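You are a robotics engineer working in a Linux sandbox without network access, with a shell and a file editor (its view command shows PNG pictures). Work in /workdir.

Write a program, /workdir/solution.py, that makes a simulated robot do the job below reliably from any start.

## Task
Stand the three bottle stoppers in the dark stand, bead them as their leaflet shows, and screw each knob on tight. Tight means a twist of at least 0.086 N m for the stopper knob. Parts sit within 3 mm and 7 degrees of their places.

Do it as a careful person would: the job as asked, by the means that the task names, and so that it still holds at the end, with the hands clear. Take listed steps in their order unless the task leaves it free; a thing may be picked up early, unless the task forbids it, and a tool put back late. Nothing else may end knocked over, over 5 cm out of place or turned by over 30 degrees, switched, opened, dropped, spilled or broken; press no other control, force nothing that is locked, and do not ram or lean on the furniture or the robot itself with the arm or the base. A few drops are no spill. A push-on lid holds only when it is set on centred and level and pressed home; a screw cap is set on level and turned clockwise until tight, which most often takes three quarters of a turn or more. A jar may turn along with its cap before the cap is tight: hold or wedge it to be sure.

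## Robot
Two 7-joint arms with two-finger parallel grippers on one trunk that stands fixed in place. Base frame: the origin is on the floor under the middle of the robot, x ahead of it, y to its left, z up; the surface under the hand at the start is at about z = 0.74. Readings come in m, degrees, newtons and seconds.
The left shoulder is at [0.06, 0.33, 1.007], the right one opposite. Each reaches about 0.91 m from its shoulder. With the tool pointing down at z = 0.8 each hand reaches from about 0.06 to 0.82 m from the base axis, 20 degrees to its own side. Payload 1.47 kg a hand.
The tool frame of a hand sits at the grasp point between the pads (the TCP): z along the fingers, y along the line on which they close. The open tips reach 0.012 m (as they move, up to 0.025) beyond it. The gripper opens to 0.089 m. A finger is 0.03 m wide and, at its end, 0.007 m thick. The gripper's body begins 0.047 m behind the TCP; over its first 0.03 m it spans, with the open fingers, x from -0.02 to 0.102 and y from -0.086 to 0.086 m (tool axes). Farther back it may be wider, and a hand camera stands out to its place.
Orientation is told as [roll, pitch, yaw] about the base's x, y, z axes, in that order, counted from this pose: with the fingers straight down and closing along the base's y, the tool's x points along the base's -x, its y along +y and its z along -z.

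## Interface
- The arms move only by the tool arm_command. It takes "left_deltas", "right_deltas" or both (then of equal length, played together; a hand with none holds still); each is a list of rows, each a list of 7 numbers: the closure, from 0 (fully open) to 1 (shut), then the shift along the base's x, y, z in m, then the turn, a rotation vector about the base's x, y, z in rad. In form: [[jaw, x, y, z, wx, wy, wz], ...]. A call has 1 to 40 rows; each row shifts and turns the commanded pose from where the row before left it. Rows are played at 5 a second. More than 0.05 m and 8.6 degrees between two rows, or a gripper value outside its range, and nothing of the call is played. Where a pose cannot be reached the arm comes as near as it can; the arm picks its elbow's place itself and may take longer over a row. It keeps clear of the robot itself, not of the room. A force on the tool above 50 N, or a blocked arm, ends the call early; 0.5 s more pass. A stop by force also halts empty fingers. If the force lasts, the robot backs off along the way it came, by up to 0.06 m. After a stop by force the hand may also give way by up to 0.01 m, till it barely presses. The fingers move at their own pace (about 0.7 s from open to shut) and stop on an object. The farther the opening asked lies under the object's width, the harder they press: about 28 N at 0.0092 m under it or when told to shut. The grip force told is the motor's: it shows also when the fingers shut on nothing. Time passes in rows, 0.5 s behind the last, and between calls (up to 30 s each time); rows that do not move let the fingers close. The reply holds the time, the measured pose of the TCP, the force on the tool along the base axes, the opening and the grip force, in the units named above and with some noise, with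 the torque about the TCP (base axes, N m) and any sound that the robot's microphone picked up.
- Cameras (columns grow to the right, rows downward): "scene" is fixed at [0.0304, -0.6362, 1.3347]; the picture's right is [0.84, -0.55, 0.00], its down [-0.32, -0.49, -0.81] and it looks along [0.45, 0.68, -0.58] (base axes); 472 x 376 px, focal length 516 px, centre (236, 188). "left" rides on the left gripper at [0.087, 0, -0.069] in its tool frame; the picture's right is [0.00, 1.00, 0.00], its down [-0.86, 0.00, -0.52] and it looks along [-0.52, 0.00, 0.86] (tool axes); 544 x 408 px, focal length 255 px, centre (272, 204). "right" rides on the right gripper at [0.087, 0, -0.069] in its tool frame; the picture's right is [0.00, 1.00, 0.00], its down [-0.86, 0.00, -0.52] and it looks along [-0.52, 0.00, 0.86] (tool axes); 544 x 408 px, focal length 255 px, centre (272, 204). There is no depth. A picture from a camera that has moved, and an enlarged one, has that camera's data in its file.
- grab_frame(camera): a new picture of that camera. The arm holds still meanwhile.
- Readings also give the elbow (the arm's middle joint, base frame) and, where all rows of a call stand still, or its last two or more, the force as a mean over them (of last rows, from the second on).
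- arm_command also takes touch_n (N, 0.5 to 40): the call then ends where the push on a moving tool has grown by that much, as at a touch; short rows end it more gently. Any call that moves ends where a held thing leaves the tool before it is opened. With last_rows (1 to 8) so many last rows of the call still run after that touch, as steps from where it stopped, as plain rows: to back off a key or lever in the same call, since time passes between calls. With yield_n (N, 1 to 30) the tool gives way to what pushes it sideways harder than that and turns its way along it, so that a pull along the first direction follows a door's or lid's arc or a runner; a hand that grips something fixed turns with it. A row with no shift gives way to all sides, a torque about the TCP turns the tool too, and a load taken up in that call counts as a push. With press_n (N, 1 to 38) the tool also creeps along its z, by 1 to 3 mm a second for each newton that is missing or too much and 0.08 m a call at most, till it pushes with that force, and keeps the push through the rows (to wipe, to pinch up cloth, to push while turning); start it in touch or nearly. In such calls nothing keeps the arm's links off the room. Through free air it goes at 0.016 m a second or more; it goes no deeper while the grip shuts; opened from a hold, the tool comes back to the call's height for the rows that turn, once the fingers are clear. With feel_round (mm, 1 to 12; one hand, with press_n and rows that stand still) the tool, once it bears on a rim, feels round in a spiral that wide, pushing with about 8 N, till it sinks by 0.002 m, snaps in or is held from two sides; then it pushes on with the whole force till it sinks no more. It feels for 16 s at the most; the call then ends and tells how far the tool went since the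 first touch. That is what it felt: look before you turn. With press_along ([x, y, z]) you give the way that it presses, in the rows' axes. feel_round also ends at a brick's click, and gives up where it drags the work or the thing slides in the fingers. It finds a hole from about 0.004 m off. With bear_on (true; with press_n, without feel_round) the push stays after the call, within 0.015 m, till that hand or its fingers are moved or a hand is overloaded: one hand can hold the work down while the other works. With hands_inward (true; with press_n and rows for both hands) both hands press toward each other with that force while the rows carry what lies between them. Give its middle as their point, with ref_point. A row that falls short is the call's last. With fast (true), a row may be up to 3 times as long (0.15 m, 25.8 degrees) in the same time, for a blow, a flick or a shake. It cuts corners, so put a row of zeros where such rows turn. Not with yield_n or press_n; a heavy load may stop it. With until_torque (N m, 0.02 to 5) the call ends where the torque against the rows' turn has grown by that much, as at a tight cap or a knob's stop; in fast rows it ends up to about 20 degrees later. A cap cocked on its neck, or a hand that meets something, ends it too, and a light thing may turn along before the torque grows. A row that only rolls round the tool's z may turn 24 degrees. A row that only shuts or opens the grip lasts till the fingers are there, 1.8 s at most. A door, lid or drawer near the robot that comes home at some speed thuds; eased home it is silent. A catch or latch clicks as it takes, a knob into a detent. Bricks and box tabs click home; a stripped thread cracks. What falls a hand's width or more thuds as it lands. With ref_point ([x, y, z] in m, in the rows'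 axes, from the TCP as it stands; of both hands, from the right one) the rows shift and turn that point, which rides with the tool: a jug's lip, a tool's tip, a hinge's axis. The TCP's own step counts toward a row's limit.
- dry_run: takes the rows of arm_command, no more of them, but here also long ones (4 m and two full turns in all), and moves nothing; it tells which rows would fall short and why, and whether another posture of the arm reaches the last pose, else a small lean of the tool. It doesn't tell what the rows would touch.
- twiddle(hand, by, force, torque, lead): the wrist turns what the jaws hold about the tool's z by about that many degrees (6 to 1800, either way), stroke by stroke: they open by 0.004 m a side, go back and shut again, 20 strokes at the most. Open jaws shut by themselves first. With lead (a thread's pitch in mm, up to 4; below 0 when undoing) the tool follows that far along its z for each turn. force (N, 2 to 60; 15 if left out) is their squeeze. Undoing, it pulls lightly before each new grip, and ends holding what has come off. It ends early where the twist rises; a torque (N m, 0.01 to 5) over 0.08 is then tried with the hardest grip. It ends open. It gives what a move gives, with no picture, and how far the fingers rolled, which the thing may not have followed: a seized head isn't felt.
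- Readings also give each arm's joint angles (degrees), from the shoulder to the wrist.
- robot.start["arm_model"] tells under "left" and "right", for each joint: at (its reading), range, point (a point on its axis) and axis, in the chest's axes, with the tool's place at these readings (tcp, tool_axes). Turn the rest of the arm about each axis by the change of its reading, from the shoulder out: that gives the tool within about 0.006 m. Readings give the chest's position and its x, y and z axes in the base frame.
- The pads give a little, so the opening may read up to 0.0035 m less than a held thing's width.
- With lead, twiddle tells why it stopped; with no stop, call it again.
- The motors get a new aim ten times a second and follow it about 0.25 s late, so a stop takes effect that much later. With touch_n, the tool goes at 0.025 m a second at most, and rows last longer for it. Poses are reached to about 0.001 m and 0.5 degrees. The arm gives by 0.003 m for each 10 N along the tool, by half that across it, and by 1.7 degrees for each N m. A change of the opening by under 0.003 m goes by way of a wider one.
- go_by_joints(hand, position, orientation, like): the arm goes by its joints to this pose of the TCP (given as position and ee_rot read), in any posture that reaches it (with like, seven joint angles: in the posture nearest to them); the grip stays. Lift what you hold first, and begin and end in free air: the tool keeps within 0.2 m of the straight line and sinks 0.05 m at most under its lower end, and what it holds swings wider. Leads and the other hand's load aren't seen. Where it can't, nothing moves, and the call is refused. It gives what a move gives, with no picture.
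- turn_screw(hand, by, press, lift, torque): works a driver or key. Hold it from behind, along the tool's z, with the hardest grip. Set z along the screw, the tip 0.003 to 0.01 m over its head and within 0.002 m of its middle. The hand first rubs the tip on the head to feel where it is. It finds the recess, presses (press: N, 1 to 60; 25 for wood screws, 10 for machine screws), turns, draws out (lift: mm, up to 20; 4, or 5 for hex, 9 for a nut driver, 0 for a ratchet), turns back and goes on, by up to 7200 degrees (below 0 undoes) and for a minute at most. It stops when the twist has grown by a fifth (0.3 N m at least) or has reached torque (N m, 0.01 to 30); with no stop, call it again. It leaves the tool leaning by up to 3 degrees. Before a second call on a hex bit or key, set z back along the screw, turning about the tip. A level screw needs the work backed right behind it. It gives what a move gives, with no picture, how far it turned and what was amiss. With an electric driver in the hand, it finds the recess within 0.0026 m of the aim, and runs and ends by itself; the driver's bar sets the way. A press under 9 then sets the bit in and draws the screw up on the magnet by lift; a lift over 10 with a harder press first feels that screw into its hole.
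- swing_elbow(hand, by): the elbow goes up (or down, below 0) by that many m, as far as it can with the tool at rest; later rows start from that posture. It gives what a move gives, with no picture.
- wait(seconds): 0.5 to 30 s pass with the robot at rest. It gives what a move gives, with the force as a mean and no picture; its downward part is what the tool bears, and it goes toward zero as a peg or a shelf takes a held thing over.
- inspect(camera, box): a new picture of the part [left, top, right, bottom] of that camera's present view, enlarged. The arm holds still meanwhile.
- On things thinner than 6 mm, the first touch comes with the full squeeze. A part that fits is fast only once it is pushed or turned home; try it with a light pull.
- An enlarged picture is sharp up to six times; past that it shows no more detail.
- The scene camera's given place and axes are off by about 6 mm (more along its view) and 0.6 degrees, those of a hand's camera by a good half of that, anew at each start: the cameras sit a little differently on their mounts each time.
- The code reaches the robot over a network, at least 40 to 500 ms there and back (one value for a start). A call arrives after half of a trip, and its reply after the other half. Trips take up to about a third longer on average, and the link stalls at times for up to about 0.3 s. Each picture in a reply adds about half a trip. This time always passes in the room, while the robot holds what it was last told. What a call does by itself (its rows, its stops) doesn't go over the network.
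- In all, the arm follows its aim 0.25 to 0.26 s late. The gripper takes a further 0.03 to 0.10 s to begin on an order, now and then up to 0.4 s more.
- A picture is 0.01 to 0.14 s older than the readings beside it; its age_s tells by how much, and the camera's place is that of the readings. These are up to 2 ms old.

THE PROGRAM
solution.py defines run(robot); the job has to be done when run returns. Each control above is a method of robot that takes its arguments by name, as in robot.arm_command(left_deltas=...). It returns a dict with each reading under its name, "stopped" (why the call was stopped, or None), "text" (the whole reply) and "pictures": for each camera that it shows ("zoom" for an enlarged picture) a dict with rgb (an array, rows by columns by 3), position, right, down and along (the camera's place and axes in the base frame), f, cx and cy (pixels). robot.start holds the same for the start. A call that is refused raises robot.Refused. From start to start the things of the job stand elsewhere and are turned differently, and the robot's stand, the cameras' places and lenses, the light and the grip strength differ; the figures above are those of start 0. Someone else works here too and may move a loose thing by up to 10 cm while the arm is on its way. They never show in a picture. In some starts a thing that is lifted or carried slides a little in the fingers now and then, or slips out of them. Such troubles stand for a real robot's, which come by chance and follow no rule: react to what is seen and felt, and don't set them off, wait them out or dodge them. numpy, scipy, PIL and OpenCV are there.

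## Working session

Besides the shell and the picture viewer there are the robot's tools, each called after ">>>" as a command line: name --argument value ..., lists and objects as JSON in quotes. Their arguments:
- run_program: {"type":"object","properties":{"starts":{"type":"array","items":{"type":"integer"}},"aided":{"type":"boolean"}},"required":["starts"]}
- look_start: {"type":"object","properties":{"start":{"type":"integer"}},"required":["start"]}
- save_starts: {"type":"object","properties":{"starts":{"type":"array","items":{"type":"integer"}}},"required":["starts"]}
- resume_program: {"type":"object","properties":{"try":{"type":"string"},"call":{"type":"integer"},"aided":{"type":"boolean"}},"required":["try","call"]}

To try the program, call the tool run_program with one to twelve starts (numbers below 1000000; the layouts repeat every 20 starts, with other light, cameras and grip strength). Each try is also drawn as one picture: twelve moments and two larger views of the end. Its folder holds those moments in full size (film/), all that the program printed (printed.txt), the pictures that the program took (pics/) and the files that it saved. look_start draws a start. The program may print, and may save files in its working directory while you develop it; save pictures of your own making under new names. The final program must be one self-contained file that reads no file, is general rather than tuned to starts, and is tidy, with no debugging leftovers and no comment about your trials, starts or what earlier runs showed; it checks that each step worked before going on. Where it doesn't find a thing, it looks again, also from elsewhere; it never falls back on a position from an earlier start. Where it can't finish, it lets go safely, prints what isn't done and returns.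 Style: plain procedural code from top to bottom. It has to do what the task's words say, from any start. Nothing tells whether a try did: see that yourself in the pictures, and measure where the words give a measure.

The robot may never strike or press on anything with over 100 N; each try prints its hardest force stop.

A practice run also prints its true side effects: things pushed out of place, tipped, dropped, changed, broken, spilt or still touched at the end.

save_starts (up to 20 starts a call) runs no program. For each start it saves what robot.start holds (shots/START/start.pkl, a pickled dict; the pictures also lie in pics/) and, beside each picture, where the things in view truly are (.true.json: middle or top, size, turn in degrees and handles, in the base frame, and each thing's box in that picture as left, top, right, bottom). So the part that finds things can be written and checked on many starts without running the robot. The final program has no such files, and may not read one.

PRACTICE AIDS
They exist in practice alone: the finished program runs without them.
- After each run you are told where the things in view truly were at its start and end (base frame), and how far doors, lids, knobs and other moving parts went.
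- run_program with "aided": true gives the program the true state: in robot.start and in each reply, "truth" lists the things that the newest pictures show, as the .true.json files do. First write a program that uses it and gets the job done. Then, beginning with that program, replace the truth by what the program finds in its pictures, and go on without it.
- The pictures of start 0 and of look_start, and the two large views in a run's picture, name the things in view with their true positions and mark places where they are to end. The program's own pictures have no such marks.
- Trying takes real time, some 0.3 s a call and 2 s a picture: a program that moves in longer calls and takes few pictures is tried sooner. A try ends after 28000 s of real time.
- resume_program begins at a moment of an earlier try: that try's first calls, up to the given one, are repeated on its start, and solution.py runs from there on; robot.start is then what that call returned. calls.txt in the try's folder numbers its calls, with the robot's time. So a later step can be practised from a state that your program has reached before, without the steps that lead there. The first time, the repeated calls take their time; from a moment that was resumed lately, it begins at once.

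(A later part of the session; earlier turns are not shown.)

```bash
cd /workdir && cat src/30_survey.py src/40_room.py
```

```text
# ---------------------------------------------------------------- finding things from above

def cell(place):
    """The row and column of a place on the map, which has a cell for each square millimetre."""
    index = np.round((np.asarray(place)[..., :2] - MAP_CORNER) * 1000).astype(int)
    return tuple(np.moveaxis(np.clip(index, 0, np.array(MAP_SIZE) - 1), -1, 0))


def map_places(height):
    rows, columns = np.indices(MAP_SIZE) / 1000
    return np.dstack([rows + MAP_CORNER[0], columns + MAP_CORNER[1], np.full(MAP_SIZE, height)])


def corners(block, margin=0.0):
    along, across = heading(block.yaw) * (block.length / 2 + margin), heading(block.yaw + 90) * (block.width / 2 + margin)
    return np.array([[*(block.centre + a * along + b * across)[:2], z]
                     for z in (TABLE, block.top) for a, b in ((1, 1), (1, -1), (-1, -1), (-1, 1))])


def from_above(pictures, height, names, blocks=()):
    """Maps at this height of the brightness and the named colours, each a mean over the pictures that show it."""
    total, count = np.zeros((1 + len(names), *MAP_SIZE), np.float32), np.zeros(MAP_SIZE, np.float32)
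    places = map_places(height)
    for picture in pictures:
        tone = tones(picture)
        seen = np.ones(tone.shape[:2], np.float32)
        for points in picture.hidden + [corners(block, 0.002) for block in blocks]:
            cv2.fillConvexPoly(seen, cv2.convexHull(project(picture, points).astype(np.int32)), 0)
        pixels = project(picture, places).astype(np.float32)
        count += sample(seen, pixels)
        for layer, values in zip(total, [tone[..., 2], *(likeness(tone, name) for name in names)]):
            layer += sample(seen * values, pixels)
    total /= np.where(count > 0.5, count, np.nan)
    return dict(zip(["light", *names], total))


def top_view(pictures, height, names, blocks):
    """The same maps, and one of how bare each cell is: mat, wood or cloth."""
    view = from_above(pictures, height, ["mat", "wood", "cloth", *names], blocks)
    return {**view, "bare": np.maximum.reduce([view["mat"], view["wood"], view["cloth"]])}


def around(image, inner, outer):
    """The mean of a map over a ring about each cell, its radii in mm, leaving out unseen cells."""
    distance = np.hypot(*(np.indices([2 * int(outer) + 1] * 2) - int(outer)))
    ring = ((distance >= inner) & (distance <= outer)).astype(np.float32)
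    seen = np.isfinite(image)
    total, count = (cv2.filter2D(np.float32(layer), -1, ring / ring.sum()) for layer in (np.where(seen, image, 0), seen))
    return total / np.maximum(count, 0.6)


def moved_map(image, by):
    return cv2.warpAffine(image, np.c_[np.eye(2), by[1::-1]], image.shape[::-1])


def circle_of(image, radius):
    """A map's values at twelve places on a circle about each cell, the lowest first."""
    smooth = around(image, 0, 3)
    values = np.empty((12, *MAP_SIZE), np.float32)
    for number in range(12):
        values[number] = moved_map(smooth, radius * heading(30 * number))
    values.sort(axis=0)
    return values


def peaks(response, least, height):
    """The places where a map is highest, as (value, place)."""
    found = np.argwhere((response == ndimage.maximum_filter(response, 15)) & (response > least))
    return [(response[i, j], np.array([*(MAP_CORNER + [i / 1000, j / 1000]), height])) for i, j in found]


def find_block(pictures, block):
    """Place the stand or the holder where its colour is broken by three holes in a row, empty or not."""
    colour = from_above(pictures, block.top, [block.colour])[block.colour]
    hole = circle_of(colour, 17)[:6].mean(0) - around(colour, 0, 9)
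    likely = np.float32(np.exp(-(W.off_mat / 0.025) ** 2))
    found = []
    for yaw in block.yaw + np.arange(-90, 90):
        row = [moved_map(hole, side * block.spacing * 1000 * heading(yaw)) for side in (-1, 0, 1)]
        response = likely * (np.minimum.reduce(row) + sum(row) / 3) / 2
        found.append((response.max(), yaw, *np.unravel_index(response.argmax(), MAP_SIZE)))
    score, yaw, *index = max(found)
    if score < 0.15:
        raise Trouble(f"the {block.name} is not to be seen")
    block.centre, block.yaw = np.array([*(MAP_CORNER + np.array(index) / 1000), block.top]), yaw


def seat(block, number):
    """The top of the head of a stopper that stands in a hole of the stand or the holder."""
    return block.centre + (1 - number) * block.spacing * heading(block.yaw) + (HEAD_TOP - block.top) * UP


def patches(mask, width, least):
    """The connected parts of a mask that are this wide and have this many cells, each as a mask."""
    disc = cv2.getStructuringElement(cv2.MORPH_ELLIPSE, (width, width))
    labels, _ = ndimage.label(cv2.morphologyEx(np.uint8(mask), cv2.MORPH_OPEN, disc))
    return [labels == label for label, size in enumerate(np.bincount(labels.ravel())) if label and size >= least]


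def rectangle(mask, top):
    """The smallest block that stands on a mask."""
    middle, sides, yaw = cv2.minAreaRect(np.argwhere(mask).astype(np.float32))
    return Record(centre=np.array([*(MAP_CORNER + np.array(middle) / 1000), top]), top=top,
                  yaw=yaw + 90 * np.argmax(sides), length=max(sides) / 1000, width=min(sides) / 1000)


def post(centre, radius, top):
    return Record(centre=np.array(centre), yaw=0, length=2 * radius, width=2 * radius, top=top, round=True)


def put_on(heights, *blocks):
    """Raise a map of heights to the tops of these blocks."""
    for block in blocks:
        layer = np.zeros(MAP_SIZE, np.float32)
        if hasattr(block, "round"):
            cv2.circle(layer, cell(block.centre)[::-1], round(block.width * 500), float(block.top), -1)
        else:
            cv2.fillConvexPoly(layer, np.int32(cell(corners(block)[:4])[::-1]).T, float(block.top))
        np.maximum(heights, layer, out=heights)
    return heights


def map_mat(pictures):
    green = patches(from_above(pictures, TABLE, ["mat"])["mat"] > 0.55, 9, 3000)
    if not green:
        raise Trouble("the mat is not to be seen")
    W.mat = rectangle(np.any(green, axis=0), TABLE)
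    W.off_mat = ndimage.distance_transform_edt(put_on(np.zeros(MAP_SIZE, np.float32), W.mat) == 0) / 1000


def map_ground(view):
    """Map the heights of the pin boards, the leaflet and whatever else stands beside the mat."""
    W.ground = np.full(MAP_SIZE, TABLE, np.float32)

    wood = ndimage.binary_fill_holes((view["wood"] > np.maximum(view["mat"], 0.05)) & (W.off_mat == 0))
    for patch in patches(wood, 31, 8000):
        board = rectangle(patch, BOARD_TOP)
        pins = [post(board.centre + a * heading(board.yaw) + b * heading(board.yaw + 90), 0.002, PIN_TOP) for a, b in PINS]
        put_on(W.ground, board, *pins)

    bare = ndimage.binary_opening(view["bare"] > 0.6, iterations=2)
    for patch in patches(ndimage.binary_fill_holes(bare) & ~bare & (W.off_mat > 0.02), 9, 0):
        W.ground[patch] = CLUTTER_TOP

    x = map_places(TABLE)[..., 0]
    paper = ndimage.binary_closing(view["white"] > 0.45, iterations=3) & (x > corners(W.mat)[:, 0].max())
    last_seen = np.where(np.isfinite(view["white"]), x, corners(W.mat)[:, 0].max()).max(0)
    front = np.min([np.where(patch, x, 1).min(0) for patch in patches(paper, 3, 600)] + [last_seen], axis=0)
    behind = x - ndimage.minimum_filter1d(front, 41)
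    slope = np.minimum(TABLE + 0.02 + behind / np.tan(np.radians(LEAFLET_LEAN)), LEAFLET_TOP)
    W.leaflet = behind > 0
    W.ground = np.float32(np.where(W.leaflet, np.maximum(W.ground, slope), W.ground))


def find_parts(view):
    """All that looks like a loose bead or knob, the likeliest first."""
    likely = np.exp(-(W.off_mat / 0.12) ** 2) * ~ndimage.binary_dilation(W.leaflet, iterations=4)
    found = []
    for kind in PARTS:
        radius = SHAPE[kind].radius * 1000
        response = around(view[kind], 0, 0.85 * radius) - circle_of(view[kind], radius + 6)[-4:].mean(0)
        response *= np.clip(1.6 * around(view["bare"], radius + 3, radius + 7), 0, 1)
        if kind in ("white", "knob"):
            brighter = around(view["light"], 0.4 * radius, 0.85 * radius) - around(view["light"], radius + 3, radius + 9)
            response *= 0.75 + 0.25 * np.tanh((brighter - 0.15) / 0.1) * (1 if kind == "white" else -1)
        found += [Record(kind=kind, centre=place, axis=UP, score=value)
                  for value, place in peaks(response * likely, 0.12, TABLE + 0.012)]
    parts = []
    for part in sorted(found, key=lambda part: -part.score):
        if all(np.linalg.norm(part.centre - other.centre) > 0.014 for other in parts):
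            parts.append(part)
    return parts


# ---------------------------------------------------------------- keeping clear of things

LEVELS = TABLE + np.array([0, 1, 5, 10, 13, 17, 21, 25, 30, 36, 44, 52.3, 58, 67, 80, 100, 128, 140, 170, 210, 260, 321]) / 1000


def posts(thing):
    """Upright cylinders that enclose a loose part, or a stopper with all that is on it."""
    if thing.kind == "stopper":
        return [post(thing.centre, 0.014, stack_top(thing)), post(thing.centre, 0.009, ROD_TIP + 0.01 * thing.capped)]
    shape = SHAPE[thing.kind]
    radius = shape.radius if lean(thing.kind, thing.axis) < 7 else np.hypot(*shape.profile.T).max()
    return [post(thing.centre, radius, thing.centre[2] + extent(shape, thing.axis[2]))]


def map_room(without=None):
    """For each level, map how far every cell is from the nearest thing that rises to that level."""
    blocks = [block for thing in W.things if thing is not without for block in posts(thing)]
    heights = put_on(W.ground.copy(), W.stand, W.holder, *blocks)
    W.room = np.array([np.float16(cv2.distanceTransform(np.uint8(heights < level), cv2.DIST_L2, 5).clip(0, 200)) for level in LEVELS])


def room_at(points, radius=0.0):
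    """How far balls of this radius about the points could move sideways before they meet something."""
    level = np.maximum(np.searchsorted(LEVELS, points[..., 2] - radius, "right") - 1, 0)
    return np.float32(W.room[(level, *cell(points))]) / 1000 - radius


def hand_balls(narrow, wide):
    """Balls (x, y, z, radius) in the tool frame that stand for a hand whose fingers move between two openings."""
    inner, outer = narrow / 2, wide / 2
    groups = [(np.linspace(-PAD, PAD, 7), np.linspace(inner, outer + 0.007, 4), [TIP_REACH], [0]),
              ([-PAD, PAD], [inner, outer + 0.007], [0.017, 0.009, 0, -0.008, -0.015], [0]),
              ([-0.009, 0, 0.009], [outer + 0.013], [0.017, 0.005, -0.01], [0]),
              *(([-0.012, 0, 0.012], [outer + y], [z], [0.006]) for y, z in ((0.011, -0.025), (0.03, -0.037), (0.048, -0.049))),
              ([-0.008, 0.008], [0.008, 0.026, 0.045], [-0.06, -0.08], [0.014]),
              ([-0.012, 0.012], [0.012, 0.035], [-0.105, -0.13], [0.027]),
              ([-0.043], [0.009], [-0.09, -0.112], [0.014]),
              ([0.045, 0.067, 0.09], [0.008], [-0.088], [0.023]),
              ([0.055], [0], [-0.115], [0.014]),
              ([0], [0], [-0.17, -0.21, -0.25, -0.29], [0.056])]
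    half = np.concatenate([combinations(*group).T for group in groups])
    return np.concatenate([half, half * [1, -1, 1, 1]])


def present_balls(hand):
    """The balls of a hand as it is now, with what it holds."""
    held = W.arm[hand].held
    balls = hand_balls(opening(hand), opening(hand))
    if held is None:
        return balls
    profile = (CONE_AND_HEAD if held.thing.kind == "stopper" else SHAPE[held.thing.kind]).profile
    return np.r_[balls, np.c_[held.centre + np.outer(profile[:, 1], held.axis), 0.6 * profile[:, 0]]]


def clearance(balls, places, frames):
    """For each pose of a hand, the least room that any of its balls has."""
    batches = [slice(first, first + 500) for first in range(0, len(places), 500)]
    return np.concatenate([room_at(places[batch, None] + balls[:, :3] @ frames[batch].transpose(0, 2, 1), balls[:, 3]).min(1)
                           for batch in batches])


def crowding(clear, enough):
    """A cost for clearances: one for each millimetre that is missing, and infinite where there is none."""
    return np.where(clear > 0.0005, 1000 * np.maximum(enough - clear, 0), np.inf)


def route(hand, place, yaw, pitch, approach=np.zeros(3)):
    """A clear way up, across and down to where a last straight approach to a pose begins; None if there is none."""
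    arm = W.arm[hand]
    yaw = wrist_yaw(hand, place, yaw)
    ends = [(arm.place, arm.yaw, arm.pitch), (place - approach, yaw, pitch)]
    balls, ways = present_balls(hand), []
    for rise, *backs in itertools.product((0, 0.04, 0.08), (0, 0.04, 0.12), (0, 0.04, 0.12)):
        tops = [(np.r_[at[:2] - back * unit((at - W.shoulder[hand])[:2]), max(at[2], CRUISE + rise)], *angles)
                for (at, *angles), back in zip(ends, backs)]
        poses = [top for top, end in zip(tops, ends) if np.linalg.norm(top[0] - end[0]) > 0.005] + ends[1:]
        places, yaws, pitches = path(hand, poses, 0.008, 4)
        frames = axes(yaws, pitches)
        clear = clearance(balls, places, frames)
        rising = np.linalg.norm((places - arm.place)[:, :2], axis=1) < 0.003
        if (rising | ((clear > 0) & (stretch(hand, places, frames) < 0.637))).all():
            ways.append(((np.maximum(0.015 - clear, 0) ** 2).sum() + 0.001 * (rise + sum(backs)), poses))
    for _, poses in sorted(ways, key=lambda way: way[0])[:2]:
        rows = rows_to(hand, [*poses, (place, yaw, pitch)], 0.15, 25)
        if "fall short" not in W.robot.dry_run(**{hand + "_deltas": rows})["text"]:
            return poses
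    return None


def go_to_best(hand, cost, places, yaws, pitches, approach=np.zeros(3)):
    """Go to where the approach to the cheapest reachable one of these poses begins, and return its number.

    Each failed try of the present step adds more chance to the choice, so that the next one differs.
    """
    yaws, pitches = np.broadcast_arrays(yaws, pitches)
    approach = np.broadcast_to(approach, places.shape)
    cost = cost + strain(hand, places, yaws, pitches) + 0.006 * np.abs(wrist_yaw(hand, places, yaws) - W.arm[hand].yaw)
    cost = cost + 1.5 * W.failures * sum(np.cos(np.radians(angle + W.random.uniform(0, 360))) for angle in (2 * yaws, 9 * pitches))
    for _ in range(12):
        best = np.argmin(cost)
        if not np.isfinite(cost[best]):
            break
        poses = route(hand, places[best], yaws[best], pitches[best], approach[best])
        if poses:
            W.arm[hand].parked = False
            go(hand, *poses)
            if np.linalg.norm(tool(hand)[0] - W.arm[hand].place) > 0.012:
                command(hand, *tool(hand))
                raise Trouble("the arm fell short")
            return best
        cost[(np.abs(wrap(yaws - yaws[best])) < 12) & (pitches == pitches[best])] = np.inf
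    raise Trouble("no clear pose is in reach")


def rest_place(hand):
    return np.array([0.33, SIDE[hand] * 0.42, 1.1])


def take_rest_posture(hand):
    """Put an arm that is high in free air into its rest posture, with the elbow up, if the robot finds a way there."""
    place = rest_place(hand)
    try:
        note(W.robot.go_by_joints(hand=hand, position=place.tolist(), orientation=[0, 0, 180],
                                  like=[SIDE[hand] * 20, -35, 0, 125, 0, 90, 0]))
    except W.robot.Refused:
        return
    W.arm[hand].yaw, W.arm[hand].parked = wrist_yaw(hand, place, 180), True
    command(hand, *tool(hand))


def park(hand):
    """Take a hand out of the way."""
    arm, place = W.arm[hand], rest_place(hand)
    if not arm.parked:
        straight_up = [(np.r_[arm.place[:2], 1.0], arm.yaw, arm.pitch), (place, wrist_yaw(hand, place, 180), 0)]
        go(hand, *(route(hand, place, 180, 0) or straight_up))
        take_rest_posture(hand)


def make_way(hand):
    """Park the other hand, and this one too if its arm has wound itself far from the rest posture."""
    park(OTHER[hand])
    if np.abs(W.now[hand + "_joint angles"])[[0, 2]].max() > 60:
        park(hand)


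def look(hand, place, radius, slant, yaw=None):
    """Take a picture of a place with the camera slanting by this angle, from near the given or the present yaw."""
    wish = W.arm[hand].yaw if yaw is None else wrist_yaw(hand, place, yaw)
    yaws, off_fingers, heights = combinations(wish + np.arange(0, 360, 15), (0, 15, 30), (CRUISE, CRUISE + 0.05))
    pitches = off_fingers - slant
    frames = axes(yaws, pitches)
    above = heights + (frames @ CAMERA_AT)[:, 2] - place[2]
    lenses = place + above[:, None] * (UP - heading(yaws) * np.tan(np.radians(slant)))
    places = lenses - frames @ CAMERA_AT
    sight = room_at(place + (lenses - place)[:, None] * np.linspace(0.1, 0.8, 30)[:, None]).min(1)
    cost = crowding(clearance(present_balls(hand), places, frames), 0.02) + 1000 * np.maximum(0.016 - sight, 0)
    cost += 0.05 * np.abs(wrist_yaw(hand, places, yaws) - wish) + 0.2 * np.abs(pitches) + 60 * (heights - CRUISE)
    go_to_best(hand, cost, places, yaws, pitches)
    return snap_at(hand, place, radius)
```

```bash
cd /workdir && cat src/50_locate.py src/60_pick.py; cat my/dev.py; cat my/f.py; cat mk.sh
```

```text
# ---------------------------------------------------------------- knowing where things are

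def overviews():
    """Pictures from high above that cover the work place. Both hands begin and end parked."""
    pictures = []
    for hand, rows in (("right", (-0.24, -0.07)), ("left", (0.28, 0.1))):
        arm = W.arm[hand]
        arm.jaw = arm.jaw if arm.held else 0
        for x, y in ((0.31, rows[0]), (0.58, rows[0]), (0.58, rows[1]), (0.31, rows[1])):
            place = np.array([x, y, 1.14]) - axes(180, 17) @ CAMERA_AT + W.failures * W.random.uniform(-1, 1, 3) * [0.01, 0.01, 0]
            go(hand, (place, wrist_yaw(hand, place, 180), 17))
            pictures.append(snap(hand, np.tile(W.view[hand].size, 2) * [0.193, 0, 0.807, 0.613]))
            if arm.held:
                load = combinations((-0.017, 0.017), (-0.024, 0.024), (0, present_balls(hand)[:, 2].max() + 0.005)).T
                pictures[-1].hidden = [place + load @ arm.axes.T]
        go(hand, (rest_place(hand), wrist_yaw(hand, rest_place(hand), 180), 0))
        take_rest_posture(hand)
    return pictures


def survey(pictures):
    """Find the stand, the stoppers, the loose parts and what stands about them."""
    map_mat(pictures)
    find_block(pictures, W.stand)
    find_block(pictures, W.holder)
    stoppers = [stopper for stopper in W.stoppers if carrier(stopper) is None]
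    for stopper in stoppers:
        stopper.centre = seat(W.stand if stopper.placed else W.holder, stopper.number)

    blocks = [W.stand, W.holder, *(block for stopper in stoppers for block in posts(stopper))]
    map_ground(top_view(pictures, TABLE + 0.011, ["white"], blocks))
    view = top_view(pictures, np.minimum(W.ground, BOARD_TOP) + 0.012, [*PARTS, "glaring gold"], blocks)
    view["gold"] = np.minimum(view["gold"] + view["glaring gold"] * (view["light"] > np.log(135)), 1)
    W.things = stoppers + find_parts(view)
    map_room()


def calibrate(hand, pictures):
    """Measure how a hand's camera sits on its mount, and where the stand is, from the stand's three holes."""
    middle = wrist_middle(hand, W.stand.centre)
    pictures = [picture for picture in pictures if picture.hand == hand]
    pictures += [look(hand, W.stand.centre, 0.07, slant, middle + turn) for turn, slant in ((-130, 30), (-45, 20), (45, 30), (130, 20))]
    park(hand)

    def holes(x, y, yaw):
        return np.array([x, y, STAND.top - 0.0008]) + np.outer([-1, 0, 1], STAND.spacing * heading(yaw))

    guess = np.r_[np.zeros(6), W.stand.centre[:2], W.stand.yaw]
    sightings = []
    for picture, (number, hole) in itertools.product(pictures, enumerate(holes(*guess[6:]))):
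        pixel = project(picture, hole)
        if (pixel > 30).all() and (pixel < np.array(picture.rgb.shape[1::-1]) - 30).all():
            seen = fit(HOLE, [picture], hole, [UP], [0.012, 0.012, 0])
            sightings += [(picture, number, project(picture, seen.centre))] * int(seen.score > 0.1)

    def misses(values):
        W.mount[hand] = values[:6]
        pixels = [(project(picture, holes(*values[6:])[number]) - pixel) / picture.f for picture, number, pixel in sightings]
        return np.r_[200 * np.ravel(pixels), 0.15 * values[:6] / np.repeat([0.003, 0.006], 3)]

    best = least_squares(misses, guess, x_scale=[0.001] * 8 + [1], loss="soft_l1", f_scale=0.2).x
    if len(sightings) < 8 or np.median(np.abs(misses(best))) > 0.5:
        W.mount[hand] = np.zeros(6)
        raise Trouble("the holes of the stand are not where they seemed to be")
    W.stand.centre[:2], W.stand.yaw = best[6:8], best[8]


def directions(count, kind):
    """Evenly spread directions for the axis of a part; a bead needs only the upper half."""
    rise = 1 - 2 * (np.arange(count if kind == "knob" else count // 2) + 0.5) / count
    return [UP, *(np.sqrt(1 - rise ** 2)[:, None] * heading(137.508 * np.arange(len(rise))) + np.outer(rise, UP))]


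def rest_pose(kind, pictures, near):
    """How a part of this kind lies near a place."""
    shape = SHAPE[kind]
    rough = fit(shape, pictures, near, directions(24, kind), 0.007, 8)
    pose = fit(shape, pictures, rough.centre, directions(160, kind), 0.002, 6)
    pose.kind = kind
    return pose


def examine(hand, part):
    """Look closely at a loose part and settle its kind and pose. Returns whether it is there."""
    map_room(part)
    near = np.array([*part.centre[:2], TABLE + SHAPE[part.kind].height / 2 + 0.005])
    kinds = ("white", "knob") if part.kind in ("white", "knob") else (part.kind,)
    pictures = [look(hand, near, 0.03, slant) for slant in (0, 30)]
    poses = [rest_pose(kind, pictures, near) for kind in kinds]
    pose = max(poses, key=lambda pose: pose.score + 0.05 * (pose.kind == "knob"))
    if lean(pose.kind, pose.axis) >= 7 or pose.score < SURE[pose.kind]:
        yaw = W.arm[hand].yaw
        pictures += [look(hand, near, 0.03, 45, yaw + turn) for turn in (100, -100)]
        poses = [rest_pose(kind, pictures, near) for kind in kinds]
        pose = max(poses, key=lambda pose: pose.score + 0.05 * (pose.kind == "knob"))
    if pose.score < SURE[pose.kind] / (2 if W.off_mat[cell(near)] < 0.05 else 1):
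        return False

    part.kind, part.centre, part.axis = pose.kind, pose.centre, UP if lean(pose.kind, pose.axis) < 7 else pose.axis
    resting = np.array([TABLE, BOARD_TOP]) + extent(SHAPE[part.kind], -part.axis[2])
    if np.abs(resting - part.centre[2]).min() < 0.003:
        part.centre[2] = resting[np.abs(resting - part.centre[2]).argmin()]
    own_patch = (np.linalg.norm(map_places(part.centre[2]) - part.centre, axis=2) < 0.024) & (W.ground == np.float32(CLUTTER_TOP))
    W.ground[own_patch] = TABLE
    map_room(part)
    return True


def locate(kind, shape, picture, centre, axis, slack):
    """Where a thing is in one picture, near where it should be."""
    seen = fit(shape, [picture], centre, [axis], slack)
    if seen.score < SURE[kind] / 2:
        raise Trouble(f"the {kind} is not where it should be")
    return seen.centre


def find_stopper(hand, stopper):
    """Look at a standing stopper and settle its place."""
    map_room(stopper)
    picture = look(hand, stopper.centre + 0.025 * UP, 0.045, 30)
    stopper.centre = locate("stopper", upper_end(stopper), picture, stopper.centre, UP, [0.009, 0.009, 0])


# ---------------------------------------------------------------- picking up and setting down

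PITCHES = np.arange(-30, 61, 10)


def pad_below(frames, points):
    """How far the lowest corner of the fingers is below these points of the tool."""
    return np.abs(frames[..., 2, 0]) * PAD + frames[..., 2, 0] * points[..., 0] - frames[..., 2, 2] * (TIP_REACH - points[..., 2])


def righting(part, pitches, points, in_hand):
    """For grips on a part: the pitch at which to set it down again, as upright as can be, and a cost for that."""
    later = np.arange(-35, 66, 5)
    frames = axes(0, later)
    then = apply(frames, in_hand[:, None])
    left = lean(part.kind, then)
    drop = np.maximum(pad_below(frames, points[:, None]) + 0.001 - extent(SHAPE[part.kind], -then[..., 2]), 0)
    halfway = (lean(part.kind, part.axis) > 120) & (left < 115)
    cost = np.select([left < 12, halfway], [10 + 0.3 * left, 22], 35 + 0.1 * np.abs(later - pitches[:, None]))
    cost += np.where(drop < 0.007, 1000 * drop, np.inf)
    return later[cost.argmin(1)], cost.min(1)


def grips(hand, part, stopper):
    """The ways in which a hand might grip a part that is meant for this stopper, as arrays, with their costs."""
    shape, upright = SHAPE[part.kind], lean(part.kind, part.axis) < 7
    pitch, aside, deep = combinations(PITCHES[:7] if upright else PITCHES, np.array([0, 4, -4, 8, -8, 11, -11]) / 1000,
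                                      (0.0015, 0.003, 0.005, 0.007))
    point = np.c_[aside, 0 * aside, TIP_REACH - deep]
    serving = {either: serving_cost(either, part.kind, stopper) for either in HANDS}
    direct = upright & ((part.kind != "knob") | ((pitch == 0) & (aside == 0))) & (serving[hand] < serving[OTHER[hand]] + 6)
    map_room(part)
    found = []
    for yaw, gap in itertools.product(bearing(part.axis) + np.arange(0, 360, 10 if upright else 30), (0.005, 0.0025)):
        frames = axes(yaw, pitch)
        across = heading(yaw + 90) @ part.axis
        width = extent(shape, across) + extent(shape, -across)
        place = part.centre - apply(frames, point)
        later, after = righting(part, pitch, point, part.axis @ frames)
        cost = crowding(clearance(hand_balls(width, width + 2 * gap), place, frames), 0.007) + np.where(direct, serving[hand], after + min(serving.values()))
        cost += 0.012 / deep + 250 * np.abs(aside) + 0.15 * np.abs(pitch) * upright + 0.02 / gap + 12 * abs(across) * (1 - abs(across))
        found.append(np.broadcast_arrays(cost, yaw, pitch, later, width, gap, direct) + (place, point))
    names = ("cost", "yaw", "pitch", "later", "width", "gap", "direct", "place", "point")
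    return Record(**dict(zip(names, map(np.concatenate, zip(*found)))))


def best_hand(part, stopper):
    costs = {}
    for hand in HANDS:
        ways = grips(hand, part, stopper)
        costs[hand] = min((ways.cost + strain(hand, ways.place, ways.yaw, ways.pitch)).min(), 100) + 2 * W.arm[hand].parked
        costs[hand] += 10 * np.linalg.norm(part.centre - W.shoulder[hand]) + W.failures * W.random.uniform()
    return min(HANDS, key=costs.get)


def grip(hand, thing, width, point, spot, lift):
    """From this far above: check the thing's place, grip it with a point of the tool at this spot of it, and lift it."""
    arm = W.arm[hand]
    picture = snap_at(hand, thing.centre, 0.025)
    thing.centre = locate(thing.kind, SHAPE[thing.kind], picture, thing.centre, thing.axis, [0.004, 0.004, 0])
    target = thing.centre + spot
    settle(hand, target + lift * UP, point)
    shift(hand, -(lift - 0.003) * UP, 0.005, touch_n=4) or settle(hand, target, point, touch_n=4)
    place, frame = tool(hand)
    wide = opening(hand)
    if np.linalg.norm(place + frame @ point - target) < 0.0025:
        set_fingers(hand, 0)
        if abs(opening(hand) - width) < 0.0022:
            place, frame = tool(hand)
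            arm.held = Record(thing=thing, width=width, centre=(thing.centre - place) @ frame * [1, 0, 1], axis=thing.axis @ frame, pitch=arm.pitch)
            W.things.remove(thing)
        else:
            set_fingers(hand, wide)
    shift(hand, lift * UP, 0.01)
    if arm.held is None:
        raise Trouble("the fingers did not get hold of it")


def let_go(hand, lift):
    """Open the fingers a little and draw them up."""
    set_fingers(hand, W.arm[hand].held.width + 0.01)
    shift(hand, lift * UP, 0.01)


def set_down(hand, pitch):
    """Set the held part on a free spot of the mat, with the hand at this pitch, so that it is easy to grip next."""
    held = W.arm[hand].held
    part, shape, then = held.thing, SHAPE[held.thing.kind], axes(0, pitch) @ held.axis
    map_room()
    spots = map_places(TABLE + max(extent(shape, -then[2]), pad_below(axes(0, pitch), held.centre) + 0.0012))[::15, ::15].reshape(-1, 3)
    inside = np.abs((spots - W.mat.centre) @ heading(W.mat.yaw + np.array([0, 90])).T) < np.array([W.mat.length, W.mat.width]) / 2 - 0.03
    spots = spots[inside.all(1) & (room_at(spots * [1, 1, 0] + (TABLE + 0.002) * UP) > 0.024)]
    index, yaws = combinations(range(len(spots)), range(0, 360, 15))
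    spots, frames = spots[index.astype(int)], axes(yaws, pitch)
    places = spots - frames @ held.centre
    balls = hand_balls(held.width, held.width + 0.01)
    cost = crowding(clearance(balls, places, frames), 0.02) + 20 * np.linalg.norm(spots - W.stand.centre, axis=1)
    lying = lean(part.kind, then) > 20
    next_yaws, next_pitch = (bearing(frames @ held.axis), 60) if lying else (yaws, 0)
    next_frames = axes(next_yaws, next_pitch)
    next_places = spots * [1, 1, 0] + (TABLE + 0.01) * UP - next_frames @ [-0.008 * lying, 0, TIP_REACH - 0.003]
    cost += np.minimum(crowding(clearance(balls, next_places, next_frames), 0.015) + strain(hand, next_places, next_yaws, next_pitch), 30)

    best = go_to_best(hand, cost, places, yaws, pitch, -0.03 * UP)
    settle(hand, spots[best] + 0.03 * UP, held.centre)
    shift(hand, -0.022 * UP, 0.005, touch_n=3) or shift(hand, -0.009 * UP, 0.001, touch_n=2)
    part.centre, part.axis = spots[best], UP
    W.things.append(part)
    let_go(hand, 0.035)


def fetch(kind, stopper):
    """Get an upright part of this kind into a hand that can put it on the stopper, and return that hand."""
    alike = ("white", "knob") if kind in ("white", "knob") else (kind,)
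    parts = sorted((part for part in W.things if part.kind in alike), key=lambda part: -part.score - 0.15 * (part.kind == kind))
    for part in parts:
        for _ in range(5):
            hand = best_hand(part, stopper)
            make_way(hand)
            there = examine(hand, part)
            if not there and not W.failures:
                raise Trouble("it is not where it was seen")
            if not there or part.kind != kind:
                break
            if best_hand(part, stopper) != hand:
                hand = OTHER[hand]
                make_way(hand)
                examine(hand, part)
            ways = grips(hand, part, stopper)
            set_fingers(hand, (ways.width + 2 * ways.gap)[ways.cost.argmin()])
            best = go_to_best(hand, ways.cost, ways.place, ways.yaw, ways.pitch, -0.032 * UP)
            set_fingers(hand, (ways.width + 2 * ways.gap)[best])
            grip(hand, part, ways.width[best], ways.point[best], 0, 0.032)
            if ways.direct[best]:
                return hand
            set_down(hand, ways.later[best])
    raise Trouble("none was found")


# ---- development wrapper (never part of the final program)
import resource, pickle, time as _time, traceback as _tb
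np.set_printoptions(precision=1, suppress=True, linewidth=200)
_T0 = _time.time(); _LOG = open('log.txt', 'w'); _FITS = []; _PICS = []; _TRUTH = {}
def L(*a):
    print('%6.1f' % W.now.get('time', 0), *a, *(['real %d' % (_time.time() - _T0)] if a[0] == '==' else []), file=_LOG, flush=True)
_snap, _fit, _run, _attempt, _play, _best, _survey, _calibrate = snap, fit, run, attempt, play, go_to_best, survey, calibrate
def snap(hand, box):
    p = _snap(hand, box); p.n = len(_PICS)
    _PICS.append(dict(hand=hand, jpg=cv2.imencode('.png', p.rgb.astype(np.uint8))[1], at=p.at, axes=p.axes, f=p.f, middle=p.middle, tool=tool(hand), who=sys._getframe(2).f_code.co_name + '/' + sys._getframe(3).f_code.co_name, truth=W.robot.last.get('truth'), time=W.now['time']))
    return p
import sys
def _name(shape):
    return next((k for k, v in {**SHAPE, 'hole': HOLE, 'whole': CONE_AND_HEAD}.items() if v is shape), 'rod')
def fit(shape, pictures, centre, ways, slack, tilt=0.0, frame=np.eye(3)):
    r = _fit(shape, pictures, centre, ways, slack, tilt, frame)
    who = sys._getframe(1).f_code.co_name
    if who == 'locate': who = sys._getframe(2).f_code.co_name
    _FITS.append(dict(who=who, name=_name(shape), shape=dict(vars(shape)), pics=[p.n for p in pictures], centre0=np.array(centre), axis0=np.array(ways[0]), slack=slack, tilt=tilt, frame=frame, centre=r.centre.copy(), axis=r.axis.copy(), score=r.score, mount=dict(W.mount)))
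    if who != 'calibrate' and len(ways) not in (13, 25):
        tr = [np.array(t['centre']) + (_name(shape) in ('stopper', 'rod', 'whole')) * -0.001 * UP for t in _PICS[pictures[-1].n]['truth'] or [] if 'dark' not in t['name']]
        e = min((r.centre - t for t in tr), key=np.linalg.norm, default=None)
        L('  fit#%d' % (len(_FITS) - 1), who, _name(shape), 'p%d' % pictures[-1].n, '%.2f' % r.score, 'moved', (r.centre - centre) * 1000, 'lean %d' % lean('knob', r.axis), *(['err', e * 1000] if e is not None and np.linalg.norm(e) < 0.015 else []))
    return r
def play(hand, rows, **options):
    r = _play(hand, rows, **options)
    if r: L('  stop', sys._getframe(2).f_code.co_name, options, r[11:30], 'z %.4f' % tool(hand)[0][2], 'F', W.now[hand + '_force'], *(['T', W.now[hand + '_wrist_torque'][2], W.now[OTHER[hand] + '_wrist_torque'][2], 'open', opening(hand), opening(OTHER[hand]), 'grip', W.now[hand + '_gripper_force']] if 'until_torque' in options else []))
    return r
def go_to_best(hand, cost, places, yaws, pitches, approach=np.zeros(3)):
    b = _best(hand, cost, places, yaws, pitches, approach); a = W.arm[hand]; who = sys._getframe(1).f_code.co_name
    if who != 'look' or cost[b] > 8: L('  at', who, hand, np.round(a.place * 1000), 'yaw %d pitch %d cost %.1f' % (a.yaw, round(a.pitch), cost[b]), 'off', (tool(hand)[0] - a.place) * 1000, 'J', np.round(W.now[hand + '_joint angles']).astype(int))
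    return b
_press = press_down
def press_down(hand, force):
    _press(hand, force); L('  pressed z %.4f' % tool(hand)[0][2])
def survey(pictures):
    _survey(pictures); L('survey stand', W.stand.centre[:2] * 1000, round(W.stand.yaw), 'holder', W.holder.centre[:2] * 1000, ' '.join('%s%.2f(%d,%d)' % (p.kind[:2], p.score, *(p.centre[:2] * 1000)) for p in W.things if p.kind != 'stopper'))
def calibrate(hand, pictures):
    _calibrate(hand, pictures); L('calib', hand, W.mount[hand] * 1000, W.stand.centre * 1000, round(W.stand.yaw, 1))
def attempt(name, step, *a):
    if STOP_AT and name.startswith(STOP_AT): raise KeyboardInterrupt
    L('==', name, 'MB', resource.getrusage(0).ru_maxrss // 1024)
    def logged(*a):
        try: return step(*a)
        except Trouble as t:
            L('!! ', name, t, [f.name for f in _tb.extract_tb(t.__traceback__)][2:]); raise
    return _attempt(name, logged, *a)
class _Robot:
    def __init__(s, r): s.r = r; s.start = r.start; s.Refused = r.Refused; s.last = {}; s.n = 0
    def __getattr__(s, k):
        def call(**kw):
            if W.now.get('time', 0) > 2300: L('!! too long'); raise KeyboardInterrupt
            try: s.last = r = getattr(s.r, k)(**kw); s.n += 1
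            except s.Refused as e: L('  REFUSED', k, kw if k == 'go_by_joints' else '', e, W.now['left_joint angles'], W.now['right_joint angles'], W.now['left_elbow'], W.now['right_elbow']); raise
            for line in r['text'].split('\n'):
                if any(w in line for w in ('thud', 'crack', 'click', 'heard', 'sound')): L('  SOUND', line[:100])
            return r
        return call
STOP_AT = None
def run(robot):
    t0 = _time.time()
    try: _run(_Robot(robot))
    except KeyboardInterrupt: pass
    except Exception:
        print(_tb.format_exc()[-900:])
    print('time', W.now['time'], 'calls', W.robot.n, 'real %d' % (_time.time() - t0), 'MB', resource.getrusage(0).ru_maxrss // 1024)
    pickle.dump(dict(pics=_PICS, fits=_FITS, cast=W.cast, mount=W.mount), open('dev.pkl', 'wb'))
# f.py run out-size fit numbers or who-names : draw fits
from w import *
import pickle
def loadrun(run):
    R=pickle.load(open(glob.glob(f'/workdir/runs/{run}*/dev.pkl')[0],'rb')); W.cast=R['cast']; W.mount=R['mount']; return R
def pic(R,n):
    p=R['pics'][n]
    if 'rec' not in p: p['rec']=Record(hand=p['hand'],rgb=cv2.imdecode(p['jpg'],1).astype(np.float32),at=p['at'],axes=p['axes'],f=p['f'],middle=p['middle'],edges=None,hidden=[],n=n,tool=p['tool'],truth=p['truth'])
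    return p['rec']
if __name__=='__main__':
    R=loadrun(sys.argv[1]); size=int(sys.argv[2]); ims={}
    for i,f in enumerate(R['fits']):
        if str(i) in sys.argv[3:] or f['who'] in sys.argv[3:]:
            W.mount=f['mount']
            for n in f['pics']:
                p=pic(R,n); im=ims.setdefault(n,[p.rgb.copy(),project(p,f['centre'])])[0]
                draw(p,Record(**f['shape']),Record(centre=f['centre'],axis=f['axis']),im=im)
    out=[]
    for n,(im,uv) in ims.items():
        im=cv2.resize(im,(size*4//3,size),interpolation=cv2.INTER_AREA); cv2.putText(im,'p%d'%n,(3,14),0,0.5,(255,255,0),1); out.append(im)
    sheet(out,max(1,1650//(size*4//3)))
#!/bin/bash
# mk.sh [extra python line]: development build
cd /workdir; cat src/*.py my/dev.py > solution.py; [ -n "$1" ] && echo "$1" >> solution.py; python -m pyflakes solution.py 2>/dev/null | head; python -c "import solution"
```

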